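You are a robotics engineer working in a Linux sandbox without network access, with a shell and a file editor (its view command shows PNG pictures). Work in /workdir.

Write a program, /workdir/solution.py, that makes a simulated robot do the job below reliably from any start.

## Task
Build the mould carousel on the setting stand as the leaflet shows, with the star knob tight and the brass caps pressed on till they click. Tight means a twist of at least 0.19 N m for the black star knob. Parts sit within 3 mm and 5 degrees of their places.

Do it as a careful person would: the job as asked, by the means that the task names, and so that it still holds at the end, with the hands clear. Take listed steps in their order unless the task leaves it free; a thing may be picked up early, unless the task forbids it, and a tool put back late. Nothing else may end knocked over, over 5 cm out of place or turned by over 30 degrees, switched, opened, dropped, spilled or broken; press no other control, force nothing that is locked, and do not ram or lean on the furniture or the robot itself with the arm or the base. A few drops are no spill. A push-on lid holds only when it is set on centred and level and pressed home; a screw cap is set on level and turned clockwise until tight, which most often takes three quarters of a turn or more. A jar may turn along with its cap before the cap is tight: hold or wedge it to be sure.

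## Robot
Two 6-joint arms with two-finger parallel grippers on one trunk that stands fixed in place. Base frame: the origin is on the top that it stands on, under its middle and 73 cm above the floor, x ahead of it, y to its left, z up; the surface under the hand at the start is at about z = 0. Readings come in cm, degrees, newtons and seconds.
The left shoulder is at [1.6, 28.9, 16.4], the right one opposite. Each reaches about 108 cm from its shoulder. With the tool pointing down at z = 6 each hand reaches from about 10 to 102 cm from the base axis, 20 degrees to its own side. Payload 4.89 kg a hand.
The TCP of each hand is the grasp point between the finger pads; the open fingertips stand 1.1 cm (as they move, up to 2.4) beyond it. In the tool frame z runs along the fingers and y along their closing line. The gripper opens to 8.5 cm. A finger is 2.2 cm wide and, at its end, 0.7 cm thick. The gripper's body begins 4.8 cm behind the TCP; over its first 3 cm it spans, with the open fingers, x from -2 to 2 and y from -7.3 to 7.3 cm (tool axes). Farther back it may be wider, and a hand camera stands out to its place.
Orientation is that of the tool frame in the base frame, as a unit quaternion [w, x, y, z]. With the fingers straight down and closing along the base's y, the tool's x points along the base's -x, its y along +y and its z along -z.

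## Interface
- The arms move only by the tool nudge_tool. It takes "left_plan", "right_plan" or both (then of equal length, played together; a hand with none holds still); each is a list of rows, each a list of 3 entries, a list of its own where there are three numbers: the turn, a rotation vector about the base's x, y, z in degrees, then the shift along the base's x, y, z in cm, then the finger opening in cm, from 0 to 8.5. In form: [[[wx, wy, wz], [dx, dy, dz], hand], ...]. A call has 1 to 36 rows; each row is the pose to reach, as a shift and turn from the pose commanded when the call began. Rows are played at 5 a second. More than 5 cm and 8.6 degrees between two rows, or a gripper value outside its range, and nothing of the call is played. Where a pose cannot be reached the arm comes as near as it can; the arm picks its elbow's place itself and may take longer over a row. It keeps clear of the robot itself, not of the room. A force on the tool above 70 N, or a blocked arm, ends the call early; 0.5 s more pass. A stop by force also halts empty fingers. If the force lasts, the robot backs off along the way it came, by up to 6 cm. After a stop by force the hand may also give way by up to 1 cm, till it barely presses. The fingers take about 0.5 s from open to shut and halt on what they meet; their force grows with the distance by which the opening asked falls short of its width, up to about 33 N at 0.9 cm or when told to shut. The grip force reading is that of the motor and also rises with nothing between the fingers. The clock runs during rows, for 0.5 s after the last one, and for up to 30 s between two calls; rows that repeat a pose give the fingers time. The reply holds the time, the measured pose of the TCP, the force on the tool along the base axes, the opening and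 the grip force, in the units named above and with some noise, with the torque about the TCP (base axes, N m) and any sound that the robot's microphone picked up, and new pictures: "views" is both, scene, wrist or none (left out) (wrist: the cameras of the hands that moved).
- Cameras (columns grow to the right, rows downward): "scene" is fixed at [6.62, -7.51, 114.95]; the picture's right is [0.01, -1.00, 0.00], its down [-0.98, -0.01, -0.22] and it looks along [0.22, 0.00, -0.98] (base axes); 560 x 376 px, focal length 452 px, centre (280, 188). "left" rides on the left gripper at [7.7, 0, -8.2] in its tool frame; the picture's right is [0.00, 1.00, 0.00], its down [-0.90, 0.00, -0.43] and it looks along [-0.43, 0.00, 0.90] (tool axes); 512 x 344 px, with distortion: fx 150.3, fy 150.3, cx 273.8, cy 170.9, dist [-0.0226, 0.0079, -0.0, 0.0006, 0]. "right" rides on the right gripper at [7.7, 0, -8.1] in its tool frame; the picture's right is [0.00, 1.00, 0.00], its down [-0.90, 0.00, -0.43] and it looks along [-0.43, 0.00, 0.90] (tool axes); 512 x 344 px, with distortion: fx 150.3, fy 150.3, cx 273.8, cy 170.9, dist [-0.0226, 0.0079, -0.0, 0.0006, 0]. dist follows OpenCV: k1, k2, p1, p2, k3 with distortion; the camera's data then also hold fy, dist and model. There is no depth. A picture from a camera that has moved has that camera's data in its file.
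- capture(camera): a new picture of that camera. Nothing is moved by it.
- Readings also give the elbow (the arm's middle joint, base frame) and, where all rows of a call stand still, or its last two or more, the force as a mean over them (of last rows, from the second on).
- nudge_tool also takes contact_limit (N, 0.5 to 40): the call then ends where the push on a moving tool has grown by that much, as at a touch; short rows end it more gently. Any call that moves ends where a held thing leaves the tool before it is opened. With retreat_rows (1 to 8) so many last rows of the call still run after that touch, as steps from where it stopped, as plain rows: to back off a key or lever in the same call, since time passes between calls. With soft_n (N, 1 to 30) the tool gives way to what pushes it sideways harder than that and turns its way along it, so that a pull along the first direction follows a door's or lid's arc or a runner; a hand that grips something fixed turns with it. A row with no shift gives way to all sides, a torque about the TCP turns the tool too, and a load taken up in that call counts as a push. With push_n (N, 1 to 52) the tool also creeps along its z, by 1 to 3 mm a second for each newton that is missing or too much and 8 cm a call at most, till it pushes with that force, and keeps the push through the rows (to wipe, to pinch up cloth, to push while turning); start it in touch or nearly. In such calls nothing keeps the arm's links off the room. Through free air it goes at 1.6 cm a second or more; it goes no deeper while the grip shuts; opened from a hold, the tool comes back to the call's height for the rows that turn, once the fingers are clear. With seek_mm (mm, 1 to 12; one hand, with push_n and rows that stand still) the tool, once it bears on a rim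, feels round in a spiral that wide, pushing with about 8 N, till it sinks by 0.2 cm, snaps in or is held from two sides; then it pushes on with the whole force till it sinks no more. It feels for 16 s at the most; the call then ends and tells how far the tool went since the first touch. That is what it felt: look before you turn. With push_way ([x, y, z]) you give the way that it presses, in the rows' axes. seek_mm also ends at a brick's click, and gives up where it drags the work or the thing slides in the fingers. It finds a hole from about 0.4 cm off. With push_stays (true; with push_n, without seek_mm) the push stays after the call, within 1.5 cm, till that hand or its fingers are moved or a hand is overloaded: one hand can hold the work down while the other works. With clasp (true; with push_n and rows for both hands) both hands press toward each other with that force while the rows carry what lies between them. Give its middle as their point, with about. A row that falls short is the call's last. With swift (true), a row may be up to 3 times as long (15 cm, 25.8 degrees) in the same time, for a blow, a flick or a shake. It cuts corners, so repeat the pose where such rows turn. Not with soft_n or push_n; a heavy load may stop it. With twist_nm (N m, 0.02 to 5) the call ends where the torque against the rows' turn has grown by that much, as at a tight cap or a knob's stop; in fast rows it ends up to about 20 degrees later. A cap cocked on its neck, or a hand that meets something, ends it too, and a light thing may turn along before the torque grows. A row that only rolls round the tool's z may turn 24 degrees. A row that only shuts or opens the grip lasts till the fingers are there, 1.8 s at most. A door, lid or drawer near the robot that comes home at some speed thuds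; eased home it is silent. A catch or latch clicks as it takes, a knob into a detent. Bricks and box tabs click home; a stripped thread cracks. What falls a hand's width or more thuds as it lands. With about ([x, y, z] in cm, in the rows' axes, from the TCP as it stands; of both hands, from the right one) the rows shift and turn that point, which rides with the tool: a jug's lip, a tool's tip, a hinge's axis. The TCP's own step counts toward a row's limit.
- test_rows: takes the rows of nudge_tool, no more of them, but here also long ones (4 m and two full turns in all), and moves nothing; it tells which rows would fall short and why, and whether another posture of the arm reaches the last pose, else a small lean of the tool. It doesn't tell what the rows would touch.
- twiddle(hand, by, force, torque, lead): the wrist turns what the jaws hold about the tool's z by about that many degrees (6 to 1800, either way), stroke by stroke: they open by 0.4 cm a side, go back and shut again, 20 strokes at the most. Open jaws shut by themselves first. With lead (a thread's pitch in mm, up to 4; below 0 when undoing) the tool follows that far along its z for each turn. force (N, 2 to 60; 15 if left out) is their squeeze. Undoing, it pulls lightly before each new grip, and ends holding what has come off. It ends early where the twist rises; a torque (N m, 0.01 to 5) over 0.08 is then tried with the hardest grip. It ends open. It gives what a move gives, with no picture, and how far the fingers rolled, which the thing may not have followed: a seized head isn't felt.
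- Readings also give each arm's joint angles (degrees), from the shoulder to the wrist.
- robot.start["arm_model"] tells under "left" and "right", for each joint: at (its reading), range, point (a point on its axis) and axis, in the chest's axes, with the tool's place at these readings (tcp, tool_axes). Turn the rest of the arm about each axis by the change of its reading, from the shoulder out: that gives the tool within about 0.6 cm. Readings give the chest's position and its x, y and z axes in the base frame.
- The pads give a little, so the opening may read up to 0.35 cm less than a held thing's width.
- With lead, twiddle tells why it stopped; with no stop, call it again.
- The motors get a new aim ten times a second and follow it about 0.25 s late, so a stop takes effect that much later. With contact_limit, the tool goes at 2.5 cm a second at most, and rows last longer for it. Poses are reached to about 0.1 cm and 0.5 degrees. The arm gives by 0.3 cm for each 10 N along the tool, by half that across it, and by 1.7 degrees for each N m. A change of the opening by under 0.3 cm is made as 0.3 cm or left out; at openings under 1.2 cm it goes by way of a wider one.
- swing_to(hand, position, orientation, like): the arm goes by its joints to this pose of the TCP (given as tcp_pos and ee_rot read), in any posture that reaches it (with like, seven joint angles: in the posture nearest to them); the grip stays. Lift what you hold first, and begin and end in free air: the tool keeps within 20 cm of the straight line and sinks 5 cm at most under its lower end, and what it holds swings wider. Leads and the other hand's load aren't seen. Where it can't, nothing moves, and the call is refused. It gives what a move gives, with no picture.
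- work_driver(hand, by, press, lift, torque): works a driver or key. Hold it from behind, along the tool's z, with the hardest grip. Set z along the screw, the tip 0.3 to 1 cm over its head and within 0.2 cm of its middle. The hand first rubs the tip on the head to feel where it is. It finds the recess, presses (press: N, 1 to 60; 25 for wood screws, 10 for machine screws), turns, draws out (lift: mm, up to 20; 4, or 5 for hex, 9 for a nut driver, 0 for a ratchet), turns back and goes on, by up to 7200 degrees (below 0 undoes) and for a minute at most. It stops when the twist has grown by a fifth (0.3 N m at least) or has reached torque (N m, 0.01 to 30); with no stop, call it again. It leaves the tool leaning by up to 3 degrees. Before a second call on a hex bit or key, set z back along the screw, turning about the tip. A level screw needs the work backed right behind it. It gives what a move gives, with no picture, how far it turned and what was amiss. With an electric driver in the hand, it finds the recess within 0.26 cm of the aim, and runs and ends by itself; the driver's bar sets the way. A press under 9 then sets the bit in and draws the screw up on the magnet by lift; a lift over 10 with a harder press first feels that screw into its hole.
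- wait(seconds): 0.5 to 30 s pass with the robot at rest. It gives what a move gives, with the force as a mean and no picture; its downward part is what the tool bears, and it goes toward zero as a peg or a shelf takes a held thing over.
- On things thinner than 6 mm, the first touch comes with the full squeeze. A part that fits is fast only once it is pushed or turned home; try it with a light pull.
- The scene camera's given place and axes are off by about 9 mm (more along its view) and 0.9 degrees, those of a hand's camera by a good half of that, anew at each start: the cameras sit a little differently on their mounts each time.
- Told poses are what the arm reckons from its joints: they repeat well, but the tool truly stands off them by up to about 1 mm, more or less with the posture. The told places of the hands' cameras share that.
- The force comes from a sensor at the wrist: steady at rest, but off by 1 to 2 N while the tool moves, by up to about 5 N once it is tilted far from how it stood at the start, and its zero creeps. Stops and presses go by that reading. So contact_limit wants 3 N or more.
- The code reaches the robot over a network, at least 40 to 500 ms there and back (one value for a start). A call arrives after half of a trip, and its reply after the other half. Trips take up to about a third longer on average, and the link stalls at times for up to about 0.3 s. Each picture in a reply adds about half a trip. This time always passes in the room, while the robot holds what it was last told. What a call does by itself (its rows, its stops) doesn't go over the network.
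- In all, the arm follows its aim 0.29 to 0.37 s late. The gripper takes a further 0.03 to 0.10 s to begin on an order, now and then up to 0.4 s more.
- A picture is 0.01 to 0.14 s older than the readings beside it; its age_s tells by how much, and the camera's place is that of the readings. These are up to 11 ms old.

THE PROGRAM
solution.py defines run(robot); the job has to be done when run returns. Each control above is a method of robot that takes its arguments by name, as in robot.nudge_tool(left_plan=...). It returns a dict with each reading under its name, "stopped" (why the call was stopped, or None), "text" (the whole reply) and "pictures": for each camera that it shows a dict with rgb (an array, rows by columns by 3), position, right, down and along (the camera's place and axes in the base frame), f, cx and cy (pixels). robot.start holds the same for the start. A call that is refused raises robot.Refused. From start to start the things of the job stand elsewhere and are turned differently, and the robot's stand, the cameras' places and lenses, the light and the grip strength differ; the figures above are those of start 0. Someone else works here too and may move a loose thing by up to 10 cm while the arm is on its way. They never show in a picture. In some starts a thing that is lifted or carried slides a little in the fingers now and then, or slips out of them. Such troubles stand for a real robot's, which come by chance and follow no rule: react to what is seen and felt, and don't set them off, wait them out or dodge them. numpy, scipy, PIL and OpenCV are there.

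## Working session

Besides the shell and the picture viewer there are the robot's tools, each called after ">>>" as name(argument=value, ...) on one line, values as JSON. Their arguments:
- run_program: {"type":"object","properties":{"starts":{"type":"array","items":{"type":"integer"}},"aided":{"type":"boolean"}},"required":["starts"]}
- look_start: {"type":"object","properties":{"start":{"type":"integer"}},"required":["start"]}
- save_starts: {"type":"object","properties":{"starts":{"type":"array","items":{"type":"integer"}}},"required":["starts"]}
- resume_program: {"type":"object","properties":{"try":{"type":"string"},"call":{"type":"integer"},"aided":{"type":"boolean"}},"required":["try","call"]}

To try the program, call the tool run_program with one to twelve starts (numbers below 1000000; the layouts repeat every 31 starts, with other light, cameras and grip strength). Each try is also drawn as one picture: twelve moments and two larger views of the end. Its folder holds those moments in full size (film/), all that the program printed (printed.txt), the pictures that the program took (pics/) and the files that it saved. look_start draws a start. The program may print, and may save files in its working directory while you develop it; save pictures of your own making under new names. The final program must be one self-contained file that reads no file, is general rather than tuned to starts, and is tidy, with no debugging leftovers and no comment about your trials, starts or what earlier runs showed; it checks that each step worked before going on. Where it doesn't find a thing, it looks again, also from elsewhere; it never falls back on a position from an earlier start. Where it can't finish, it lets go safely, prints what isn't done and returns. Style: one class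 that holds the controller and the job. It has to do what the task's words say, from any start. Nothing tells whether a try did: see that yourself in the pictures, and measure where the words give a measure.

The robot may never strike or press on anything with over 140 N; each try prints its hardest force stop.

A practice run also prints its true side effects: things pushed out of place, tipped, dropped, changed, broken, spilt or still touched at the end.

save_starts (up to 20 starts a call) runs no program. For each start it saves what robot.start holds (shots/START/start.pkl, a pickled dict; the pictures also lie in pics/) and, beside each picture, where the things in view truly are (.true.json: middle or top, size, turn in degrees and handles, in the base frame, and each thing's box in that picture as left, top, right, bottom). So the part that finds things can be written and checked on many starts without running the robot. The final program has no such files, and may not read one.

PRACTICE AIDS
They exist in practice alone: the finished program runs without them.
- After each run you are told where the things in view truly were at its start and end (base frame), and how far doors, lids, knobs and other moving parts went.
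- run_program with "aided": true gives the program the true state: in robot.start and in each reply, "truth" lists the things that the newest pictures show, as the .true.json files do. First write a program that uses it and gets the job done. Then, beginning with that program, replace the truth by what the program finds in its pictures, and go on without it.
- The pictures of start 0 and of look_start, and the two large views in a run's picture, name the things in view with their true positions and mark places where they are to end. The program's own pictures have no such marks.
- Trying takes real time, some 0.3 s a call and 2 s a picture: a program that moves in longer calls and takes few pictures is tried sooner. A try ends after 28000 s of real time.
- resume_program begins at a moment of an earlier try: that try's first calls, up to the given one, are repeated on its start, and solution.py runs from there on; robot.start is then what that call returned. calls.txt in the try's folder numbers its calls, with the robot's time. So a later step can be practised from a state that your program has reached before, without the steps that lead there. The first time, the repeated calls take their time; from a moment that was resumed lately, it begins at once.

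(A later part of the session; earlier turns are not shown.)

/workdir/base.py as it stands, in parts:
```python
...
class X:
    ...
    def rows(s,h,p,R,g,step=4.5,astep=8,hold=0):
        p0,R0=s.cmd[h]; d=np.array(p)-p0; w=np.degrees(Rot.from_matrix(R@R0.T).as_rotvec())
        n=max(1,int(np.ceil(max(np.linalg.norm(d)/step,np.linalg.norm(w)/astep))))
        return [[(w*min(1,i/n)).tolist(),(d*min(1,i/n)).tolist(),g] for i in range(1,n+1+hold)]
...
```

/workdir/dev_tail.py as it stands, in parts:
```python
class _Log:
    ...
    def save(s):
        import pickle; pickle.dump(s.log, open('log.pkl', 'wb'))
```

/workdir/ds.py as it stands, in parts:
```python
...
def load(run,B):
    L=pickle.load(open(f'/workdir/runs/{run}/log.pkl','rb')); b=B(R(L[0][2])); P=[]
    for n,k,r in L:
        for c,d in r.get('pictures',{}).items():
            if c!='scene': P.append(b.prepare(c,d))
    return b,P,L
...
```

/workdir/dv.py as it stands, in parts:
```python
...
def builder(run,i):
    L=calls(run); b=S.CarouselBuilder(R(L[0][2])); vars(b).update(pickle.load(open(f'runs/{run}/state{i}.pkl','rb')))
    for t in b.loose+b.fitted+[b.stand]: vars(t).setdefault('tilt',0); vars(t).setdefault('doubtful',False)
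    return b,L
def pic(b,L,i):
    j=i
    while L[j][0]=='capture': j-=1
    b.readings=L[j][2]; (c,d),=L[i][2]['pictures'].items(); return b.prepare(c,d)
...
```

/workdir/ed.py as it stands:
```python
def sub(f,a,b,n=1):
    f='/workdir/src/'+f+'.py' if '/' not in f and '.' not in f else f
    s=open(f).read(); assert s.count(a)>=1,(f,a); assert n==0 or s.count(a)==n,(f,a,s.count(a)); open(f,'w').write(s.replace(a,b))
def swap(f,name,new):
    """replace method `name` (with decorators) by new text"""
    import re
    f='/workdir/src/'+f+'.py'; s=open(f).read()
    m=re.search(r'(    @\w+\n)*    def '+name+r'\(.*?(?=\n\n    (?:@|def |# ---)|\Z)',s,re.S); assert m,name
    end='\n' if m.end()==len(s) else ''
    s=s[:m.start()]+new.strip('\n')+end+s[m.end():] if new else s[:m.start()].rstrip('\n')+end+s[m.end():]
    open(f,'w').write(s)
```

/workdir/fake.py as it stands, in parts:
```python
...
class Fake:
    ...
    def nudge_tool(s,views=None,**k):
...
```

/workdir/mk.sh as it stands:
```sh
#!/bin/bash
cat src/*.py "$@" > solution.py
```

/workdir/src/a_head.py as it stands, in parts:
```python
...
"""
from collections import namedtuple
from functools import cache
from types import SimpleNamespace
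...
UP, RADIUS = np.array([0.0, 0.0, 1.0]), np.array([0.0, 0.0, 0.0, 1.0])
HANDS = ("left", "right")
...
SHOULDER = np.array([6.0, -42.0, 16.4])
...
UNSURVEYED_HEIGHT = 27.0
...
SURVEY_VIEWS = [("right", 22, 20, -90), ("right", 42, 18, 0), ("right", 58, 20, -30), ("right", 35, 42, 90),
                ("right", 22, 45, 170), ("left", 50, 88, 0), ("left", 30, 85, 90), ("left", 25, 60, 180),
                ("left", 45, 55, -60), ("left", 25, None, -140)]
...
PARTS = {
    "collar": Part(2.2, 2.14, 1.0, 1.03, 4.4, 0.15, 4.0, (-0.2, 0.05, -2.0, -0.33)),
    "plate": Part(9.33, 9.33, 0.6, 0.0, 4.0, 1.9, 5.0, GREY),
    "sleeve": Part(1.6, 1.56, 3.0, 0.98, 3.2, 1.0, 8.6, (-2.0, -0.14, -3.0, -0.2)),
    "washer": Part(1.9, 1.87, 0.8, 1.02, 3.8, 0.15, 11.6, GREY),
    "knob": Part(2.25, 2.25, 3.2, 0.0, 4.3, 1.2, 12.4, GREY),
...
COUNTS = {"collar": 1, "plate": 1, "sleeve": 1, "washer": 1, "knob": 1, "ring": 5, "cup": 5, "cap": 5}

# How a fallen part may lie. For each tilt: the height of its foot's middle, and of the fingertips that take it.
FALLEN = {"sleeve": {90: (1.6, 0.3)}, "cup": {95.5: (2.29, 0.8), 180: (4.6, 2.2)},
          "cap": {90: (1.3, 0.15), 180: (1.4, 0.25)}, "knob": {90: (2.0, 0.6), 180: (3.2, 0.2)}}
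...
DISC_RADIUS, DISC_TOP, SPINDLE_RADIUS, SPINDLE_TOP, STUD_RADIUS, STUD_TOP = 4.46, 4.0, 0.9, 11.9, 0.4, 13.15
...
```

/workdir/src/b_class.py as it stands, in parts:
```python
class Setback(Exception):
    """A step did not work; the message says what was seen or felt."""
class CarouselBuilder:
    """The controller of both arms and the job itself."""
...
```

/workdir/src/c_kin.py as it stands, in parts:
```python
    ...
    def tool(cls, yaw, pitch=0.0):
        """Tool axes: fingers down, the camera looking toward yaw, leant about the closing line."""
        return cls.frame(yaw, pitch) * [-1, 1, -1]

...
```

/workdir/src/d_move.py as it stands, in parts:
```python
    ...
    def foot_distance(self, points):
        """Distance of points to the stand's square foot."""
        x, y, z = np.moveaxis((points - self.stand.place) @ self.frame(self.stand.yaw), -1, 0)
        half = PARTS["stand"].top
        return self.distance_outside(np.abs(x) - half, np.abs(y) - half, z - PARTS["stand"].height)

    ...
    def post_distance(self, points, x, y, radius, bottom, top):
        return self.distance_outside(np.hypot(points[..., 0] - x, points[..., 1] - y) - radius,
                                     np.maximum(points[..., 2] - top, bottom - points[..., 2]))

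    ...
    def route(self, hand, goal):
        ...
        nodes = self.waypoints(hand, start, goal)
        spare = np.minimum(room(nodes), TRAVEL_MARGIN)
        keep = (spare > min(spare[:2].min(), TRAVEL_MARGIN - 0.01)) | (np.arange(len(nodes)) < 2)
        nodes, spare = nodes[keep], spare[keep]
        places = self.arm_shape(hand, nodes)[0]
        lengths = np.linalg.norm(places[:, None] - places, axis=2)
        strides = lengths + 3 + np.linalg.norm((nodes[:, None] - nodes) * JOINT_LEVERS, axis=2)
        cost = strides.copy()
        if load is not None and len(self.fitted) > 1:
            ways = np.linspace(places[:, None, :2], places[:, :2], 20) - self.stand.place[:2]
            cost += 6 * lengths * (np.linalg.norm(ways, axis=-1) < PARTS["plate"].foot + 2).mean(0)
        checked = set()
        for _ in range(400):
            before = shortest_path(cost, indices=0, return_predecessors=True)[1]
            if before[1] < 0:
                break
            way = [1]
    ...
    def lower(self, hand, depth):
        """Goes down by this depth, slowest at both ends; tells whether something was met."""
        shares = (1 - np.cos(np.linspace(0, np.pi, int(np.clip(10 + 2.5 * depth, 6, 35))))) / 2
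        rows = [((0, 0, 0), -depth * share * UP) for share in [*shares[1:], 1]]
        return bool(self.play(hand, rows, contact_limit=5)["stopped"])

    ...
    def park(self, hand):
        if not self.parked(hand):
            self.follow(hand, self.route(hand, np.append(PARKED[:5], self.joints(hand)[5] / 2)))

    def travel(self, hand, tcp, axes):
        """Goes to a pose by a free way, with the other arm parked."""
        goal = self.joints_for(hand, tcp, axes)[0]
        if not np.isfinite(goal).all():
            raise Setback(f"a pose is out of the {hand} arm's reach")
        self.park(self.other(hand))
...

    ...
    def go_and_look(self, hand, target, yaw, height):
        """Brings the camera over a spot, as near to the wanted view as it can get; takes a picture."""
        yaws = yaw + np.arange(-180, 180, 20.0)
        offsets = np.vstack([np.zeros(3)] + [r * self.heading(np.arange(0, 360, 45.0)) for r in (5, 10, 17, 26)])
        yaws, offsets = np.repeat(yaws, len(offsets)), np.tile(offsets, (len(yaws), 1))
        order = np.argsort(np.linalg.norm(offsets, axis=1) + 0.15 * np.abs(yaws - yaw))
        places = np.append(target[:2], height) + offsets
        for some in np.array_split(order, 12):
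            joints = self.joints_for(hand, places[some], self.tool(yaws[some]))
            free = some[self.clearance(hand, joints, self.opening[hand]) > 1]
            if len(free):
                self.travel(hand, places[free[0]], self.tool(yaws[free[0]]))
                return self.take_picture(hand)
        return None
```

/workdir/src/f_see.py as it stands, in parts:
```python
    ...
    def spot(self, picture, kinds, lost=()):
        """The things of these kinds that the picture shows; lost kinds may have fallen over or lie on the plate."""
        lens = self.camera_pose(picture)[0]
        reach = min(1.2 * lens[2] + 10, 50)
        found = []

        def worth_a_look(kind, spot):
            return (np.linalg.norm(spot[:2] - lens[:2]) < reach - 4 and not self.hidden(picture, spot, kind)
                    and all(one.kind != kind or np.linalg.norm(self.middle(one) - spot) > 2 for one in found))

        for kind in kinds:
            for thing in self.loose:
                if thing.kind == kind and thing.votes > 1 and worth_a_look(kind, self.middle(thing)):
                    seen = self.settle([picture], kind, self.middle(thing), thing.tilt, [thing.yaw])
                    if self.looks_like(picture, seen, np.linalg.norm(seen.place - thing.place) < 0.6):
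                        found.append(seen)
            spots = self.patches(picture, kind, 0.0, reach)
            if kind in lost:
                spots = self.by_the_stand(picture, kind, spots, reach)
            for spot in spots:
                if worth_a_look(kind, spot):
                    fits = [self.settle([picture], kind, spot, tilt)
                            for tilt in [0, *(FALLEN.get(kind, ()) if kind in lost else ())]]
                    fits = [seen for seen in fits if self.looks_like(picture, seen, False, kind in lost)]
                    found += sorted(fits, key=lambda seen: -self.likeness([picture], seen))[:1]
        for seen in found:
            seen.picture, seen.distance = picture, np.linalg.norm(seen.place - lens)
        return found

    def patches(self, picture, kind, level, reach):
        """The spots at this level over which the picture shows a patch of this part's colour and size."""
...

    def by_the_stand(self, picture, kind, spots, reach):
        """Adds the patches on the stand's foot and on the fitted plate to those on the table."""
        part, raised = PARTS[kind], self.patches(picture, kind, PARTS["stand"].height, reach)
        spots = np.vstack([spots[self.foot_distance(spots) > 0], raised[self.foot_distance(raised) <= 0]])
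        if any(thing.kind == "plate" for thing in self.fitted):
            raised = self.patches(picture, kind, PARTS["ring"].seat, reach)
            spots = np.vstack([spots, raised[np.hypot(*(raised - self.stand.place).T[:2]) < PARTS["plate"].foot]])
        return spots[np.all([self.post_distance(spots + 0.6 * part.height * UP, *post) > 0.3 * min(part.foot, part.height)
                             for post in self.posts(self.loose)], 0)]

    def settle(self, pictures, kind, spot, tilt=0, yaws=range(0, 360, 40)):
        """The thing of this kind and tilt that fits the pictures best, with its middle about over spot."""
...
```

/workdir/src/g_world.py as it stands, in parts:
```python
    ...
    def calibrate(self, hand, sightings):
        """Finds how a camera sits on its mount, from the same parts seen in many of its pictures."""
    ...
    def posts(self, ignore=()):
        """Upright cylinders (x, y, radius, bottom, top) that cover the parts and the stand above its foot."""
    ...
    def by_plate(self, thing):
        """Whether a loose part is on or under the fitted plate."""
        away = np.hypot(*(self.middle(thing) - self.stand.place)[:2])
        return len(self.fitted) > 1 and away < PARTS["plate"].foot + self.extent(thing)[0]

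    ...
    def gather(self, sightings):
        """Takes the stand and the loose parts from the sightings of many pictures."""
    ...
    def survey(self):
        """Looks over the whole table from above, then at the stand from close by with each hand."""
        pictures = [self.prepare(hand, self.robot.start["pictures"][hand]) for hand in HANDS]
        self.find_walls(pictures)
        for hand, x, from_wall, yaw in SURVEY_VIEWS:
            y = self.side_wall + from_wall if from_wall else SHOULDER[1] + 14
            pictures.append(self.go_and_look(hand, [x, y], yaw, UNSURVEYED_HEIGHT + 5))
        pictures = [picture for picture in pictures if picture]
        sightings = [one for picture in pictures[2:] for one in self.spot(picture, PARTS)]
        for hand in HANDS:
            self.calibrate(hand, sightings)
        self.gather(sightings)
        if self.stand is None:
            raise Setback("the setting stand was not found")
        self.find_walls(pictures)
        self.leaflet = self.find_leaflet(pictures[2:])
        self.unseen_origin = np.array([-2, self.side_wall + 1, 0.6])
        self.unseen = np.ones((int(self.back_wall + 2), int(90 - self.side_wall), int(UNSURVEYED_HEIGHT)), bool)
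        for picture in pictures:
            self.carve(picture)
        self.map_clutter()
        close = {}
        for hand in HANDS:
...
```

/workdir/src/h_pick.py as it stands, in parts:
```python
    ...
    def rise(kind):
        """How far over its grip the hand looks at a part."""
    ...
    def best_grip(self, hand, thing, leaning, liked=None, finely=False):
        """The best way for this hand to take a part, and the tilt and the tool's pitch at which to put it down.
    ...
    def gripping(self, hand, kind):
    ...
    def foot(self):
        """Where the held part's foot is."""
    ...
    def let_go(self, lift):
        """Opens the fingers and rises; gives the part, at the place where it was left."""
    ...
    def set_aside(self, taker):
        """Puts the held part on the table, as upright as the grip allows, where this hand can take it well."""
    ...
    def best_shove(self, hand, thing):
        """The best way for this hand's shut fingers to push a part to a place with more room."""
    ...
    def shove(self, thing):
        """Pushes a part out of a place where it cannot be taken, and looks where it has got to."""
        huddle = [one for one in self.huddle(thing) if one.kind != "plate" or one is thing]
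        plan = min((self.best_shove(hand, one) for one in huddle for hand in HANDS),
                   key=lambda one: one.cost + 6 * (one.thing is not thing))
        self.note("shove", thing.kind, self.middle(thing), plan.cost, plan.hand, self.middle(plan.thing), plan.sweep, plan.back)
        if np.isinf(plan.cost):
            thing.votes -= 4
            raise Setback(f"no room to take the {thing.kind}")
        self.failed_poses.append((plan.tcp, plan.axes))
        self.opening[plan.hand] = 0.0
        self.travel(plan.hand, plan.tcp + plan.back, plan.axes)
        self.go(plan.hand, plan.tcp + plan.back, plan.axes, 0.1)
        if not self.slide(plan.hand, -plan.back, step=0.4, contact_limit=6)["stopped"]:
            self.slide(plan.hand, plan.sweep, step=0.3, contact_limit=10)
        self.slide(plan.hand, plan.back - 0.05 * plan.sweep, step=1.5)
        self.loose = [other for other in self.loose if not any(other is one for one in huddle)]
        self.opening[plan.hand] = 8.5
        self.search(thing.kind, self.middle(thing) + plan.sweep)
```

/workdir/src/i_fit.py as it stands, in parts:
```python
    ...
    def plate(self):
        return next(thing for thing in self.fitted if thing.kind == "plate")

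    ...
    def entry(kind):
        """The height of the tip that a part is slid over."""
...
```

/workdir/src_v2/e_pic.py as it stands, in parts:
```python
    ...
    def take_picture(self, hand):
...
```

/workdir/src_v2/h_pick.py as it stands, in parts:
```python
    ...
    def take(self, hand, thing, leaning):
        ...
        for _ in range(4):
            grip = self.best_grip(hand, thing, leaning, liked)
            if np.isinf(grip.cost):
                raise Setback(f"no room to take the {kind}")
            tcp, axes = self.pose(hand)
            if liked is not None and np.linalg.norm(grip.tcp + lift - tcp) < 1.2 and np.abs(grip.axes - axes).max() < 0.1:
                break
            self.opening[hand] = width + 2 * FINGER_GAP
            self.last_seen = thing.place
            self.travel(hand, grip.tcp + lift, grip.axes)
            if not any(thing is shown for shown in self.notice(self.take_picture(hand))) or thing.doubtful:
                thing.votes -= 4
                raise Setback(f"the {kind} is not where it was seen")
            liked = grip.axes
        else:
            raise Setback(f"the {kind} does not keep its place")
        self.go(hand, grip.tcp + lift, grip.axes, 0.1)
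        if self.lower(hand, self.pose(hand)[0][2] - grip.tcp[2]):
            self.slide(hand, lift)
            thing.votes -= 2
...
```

View /workdir/tmp/a.png

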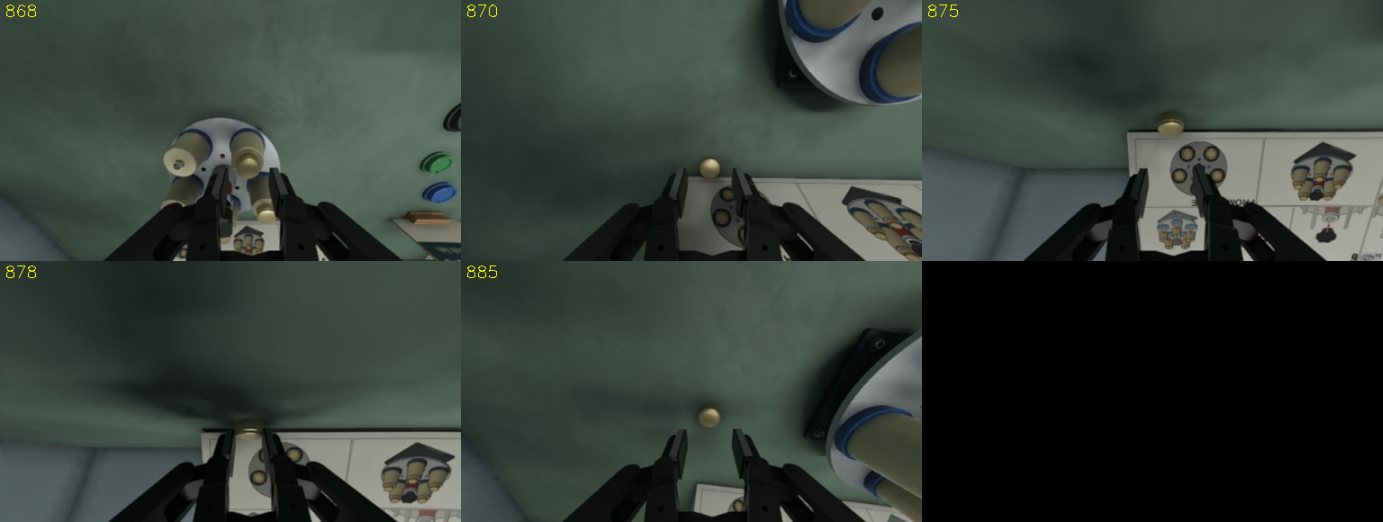

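```bash
cd /workdir && cat > tmp/p.py <<'E'
from ed import *
swap('f_see','by_the_stand','''
    def by_the_stand(self, picture, kind, spots, reach):
        """Adds the patches on the stand's foot, and on its disc or the fitted plate, to those on the table."""
        part = PARTS[kind]
        level, radius = (PARTS["ring"].seat, PARTS["plate"].foot) if self.plate() else (DISC_TOP, DISC_RADIUS)
        low, high = (self.patches(picture, kind, height, reach) for height in (PARTS["stand"].height, level))
        spots = np.vstack([spots[self.foot_distance(spots) > 0], low[self.foot_distance(low) <= 0],
                           high[np.hypot(*(high - self.stand.place).T[:2]) < radius]])
        gaps = [self.post_distance(spots + 0.6 * part.height * UP, *post) for post in self.posts(self.loose)]
        return spots[np.min(gaps, 0) > 0.3 * min(part.foot, part.height)]
''')
sub('i_fit','return next(thing for thing in self.fitted if thing.kind == "plate")','''"""The plate once it is fitted, else None."""
        return next((thing for thing in self.fitted if thing.kind == "plate"), None)''')
sub('g_world','return len(self.fitted) > 1 and away','return self.plate() is not None and away')
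sub('d_move','if load is not None and len(self.fitted) > 1:','if load is not None and self.plate():')
sub('h_pick','''        if np.isinf(plan.cost):
            thing.votes -= 4
''','''        self.last_seen = thing.place
        if np.isinf(plan.cost):
            thing.votes -= 4
''')
sub('d_move','''        """Brings the camera over a spot, as near to the wanted view as it can get; takes a picture."""''','''        """A picture from over a spot, as near to the wanted view as the camera can get, or None."""''')
sub('d_move','''                self.travel(hand, places[free[0]], self.tool(yaws[free[0]]))
                return self.take_picture(hand)
''','''                with suppress(Setback):
                    self.travel(hand, places[free[0]], self.tool(yaws[free[0]]))
                    return self.take_picture(hand)
                break
''')
sub('a_head','from functools import cache','from contextlib import suppress\nfrom functools import cache')
sub('g_world','''        for hand, x, from_wall, yaw in SURVEY_VIEWS:
            y = self.side_wall + from_wall if from_wall else SHOULDER[1] + 14
            pictures.append(self.go_and_look(hand, [x, y], yaw, UNSURVEYED_HEIGHT + 5))
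        pictures = [picture for picture in pictures if picture]
        sightings = [one for picture in pictures[2:] for one in self.spot(picture, PARTS)]
        for hand in HANDS:
            self.calibrate(hand, sightings)
        self.gather(sightings)
        if self.stand is None:
            raise Setback("the setting stand was not found")
''','''        sightings = []
        for shift, turn in ((0, 0), (6, 120), (-6, 240)):
            for hand, x, from_wall, yaw in SURVEY_VIEWS:
                y = self.side_wall + from_wall if from_wall else SHOULDER[1] + 14
                picture = self.go_and_look(hand, [x + shift, y + shift], yaw + turn, UNSURVEYED_HEIGHT + 5)
                if picture:
                    pictures.append(picture)
                    sightings += self.spot(picture, PARTS)
            for hand in HANDS:
                self.calibrate(hand, sightings)
            self.gather(sightings)
            if self.stand:
                break
        else:
            raise Setback("the setting stand was not found")
''')
sub('a_head','''
# How a fallen part may lie.''','''# The leaflet's steps: a part and the number of its pin on the plate, or None for the spindle.
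STEPS = [(kind, pin if count > 1 else None) for kind, count in COUNTS.items() for pin in range(count)]

# How a fallen part may lie.''')
s=open('src/i_fit.py').read()
s+='''
    def put_down(self):
        """Lets go safely of what is still held: on its pin, on a free spot, or on what is right under it."""
        hand, kind = self.held.hand, self.held.thing.kind
        threaded = self.held.seating is not None and self.foot()[2] < self.entry(kind) + 0.2
        if self.gripping(hand, kind) and not threaded:
            with suppress(Setback):
                return self.set_aside(hand)
            self.lower(hand, self.foot()[2])
        self.let_go(self.rise(kind) + 4)

    def build(self):
        """Does the job, leaves the hands clear and tells how far it got."""
        try:
            self.survey()
            for kind, pin in STEPS:
                self.step(kind, pin)
            print("The carousel is built: the knob is tight and all five caps are pressed on.")
        except Setback as error:
            undone = Counter(kind for kind, _ in STEPS[len(self.fitted):])
            print(f"Stopped: {error}. Not fitted:", ", ".join(f"{count} x {kind}" for kind, count in undone.items()))
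        finally:
            if self.held is not None:
                with suppress(Setback):
                    self.put_down()
            for hand in HANDS:
                with suppress(Setback):
                    self.park(hand)
'''
open('src/i_fit.py','w').write(s)
sub('a_head','from collections import namedtuple','from collections import Counter, namedtuple')
E
python3 tmp/p.py
cat > final_tail.py <<'E'


def run(robot):
    CarouselBuilder(robot).build()
E
cat > dev1.py <<'E'

    def note(self, *a):
        self.robot.log.append(('note', a, {}))

class Dev(CarouselBuilder):
    armed = due = False
    def keep(self, i):
        import pickle
        pickle.dump({k: v for k, v in vars(self).items() if k not in ('robot', 'readings')}, open(f'state{i}.pkl', 'wb'))
        self.robot.log.append(('step', (i, STEPS[min(i, 19)], sum(n not in ('note', 'step', 'start') for n, _, _ in self.robot.log)), {}))
    def survey(self):
        import pickle
        if RESUME: vars(self).update(pickle.load(open(f'/workdir/runs/{RESUME[0]}/state{RESUME[1]}.pkl', 'rb')))
        else: super().survey()
        self.rng = getattr(self, 'rng', None) or np.random.default_rng(int(abs(self.stand.place[0]) * 1e6))
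    def step(self, kind, pin):
        i = STEPS.index((kind, pin))
        if i < len(self.fitted) or i >= LAST: return
        self.keep(i); self.due = i != 1 and self.rng.uniform() < RATE
        super().step(kind, pin)
        if i == LAST - 1: self.keep(LAST)
    def hover(self, pin):
        self.armed, self.due = self.due, False
        super().hover(pin)
    def play(self, hand, rows, **o):
        if not (self.armed and self.held and self.held.hand == hand): return super().play(hand, rows, **o)
        self.armed = False
        k = int(self.rng.uniform(LO, HI) * len(rows)); w = self.opening[hand]
        plan = [[list(map(float, t)), list(map(float, s)), w + 2.8 * (i >= k - 1)] for i, (t, s) in enumerate(rows[:k + 2])]
        self.readings = self.robot.nudge_tool(**{hand + '_plan': plan}, views='none')
        self.readings = self.robot.nudge_tool(**{hand + '_plan': [[[0, 0, 0], [0, 0, 0], w]] * 2}, views='none')
        self.note('STAGED', self.held.thing.kind, self.foot() - self.stand.place)
        raise Setback('staged drop')
def run(robot):
    import traceback
    robot = _Log(robot)
    try: Dev(robot).build()
    except Exception: print(traceback.format_exc()[-600:])
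    finally: robot.save()
RESUME = None
LAST = 20
RATE, LO, HI = 0.0, 0.15, 0.95
E
cat > mkfinal.sh <<'E'
#!/bin/bash
cat src/*.py final_tail.py | grep -v '^ *self\.note(' > ${1:-solution.py}
E
chmod +x mkfinal.sh; ./mkfinal.sh tmp/final.py; python3 -m py_compile tmp/final.py && echo ok; ./mk.sh dev1.py dev_tail.py
cat > t_q.py <<'E'
from dv import *
b,L=builder('021_start16',19); b.readings=L[584][2] if L[584][0]!='capture' else L[583][2]
t=b.loose[0]; print(t.place,t.tilt,t.yaw)
for h in S.HANDS: print(b.best_shove(h,t).cost)
b,L=builder('021_start15',0); b.readings=L[61][2]
for i in range(62,120):
    if L[i][0]=='capture':
        p=pic(b,L,i); f=b.spot(p,['collar'],['collar']); print(i,[(s.place,s.tilt) for s in f],end='; ')
        if f:
            f[0].votes=2; b.loose=[x for x in b.loose if x.kind!='collar']+[f[0]]; print([b.best_grip(h,f[0],True).cost for h in S.HANDS]); break
E
python3 t_q.py
```

```text
ok
[23.3 -6.4  1.3] 90 -29.5604375
inf
inf
66 []; 68 [(array([ 38.26, -18.66,   4.  ]), 0)]; [np.float64(2.5938616164580033), np.float64(2.303395219726818)]
```

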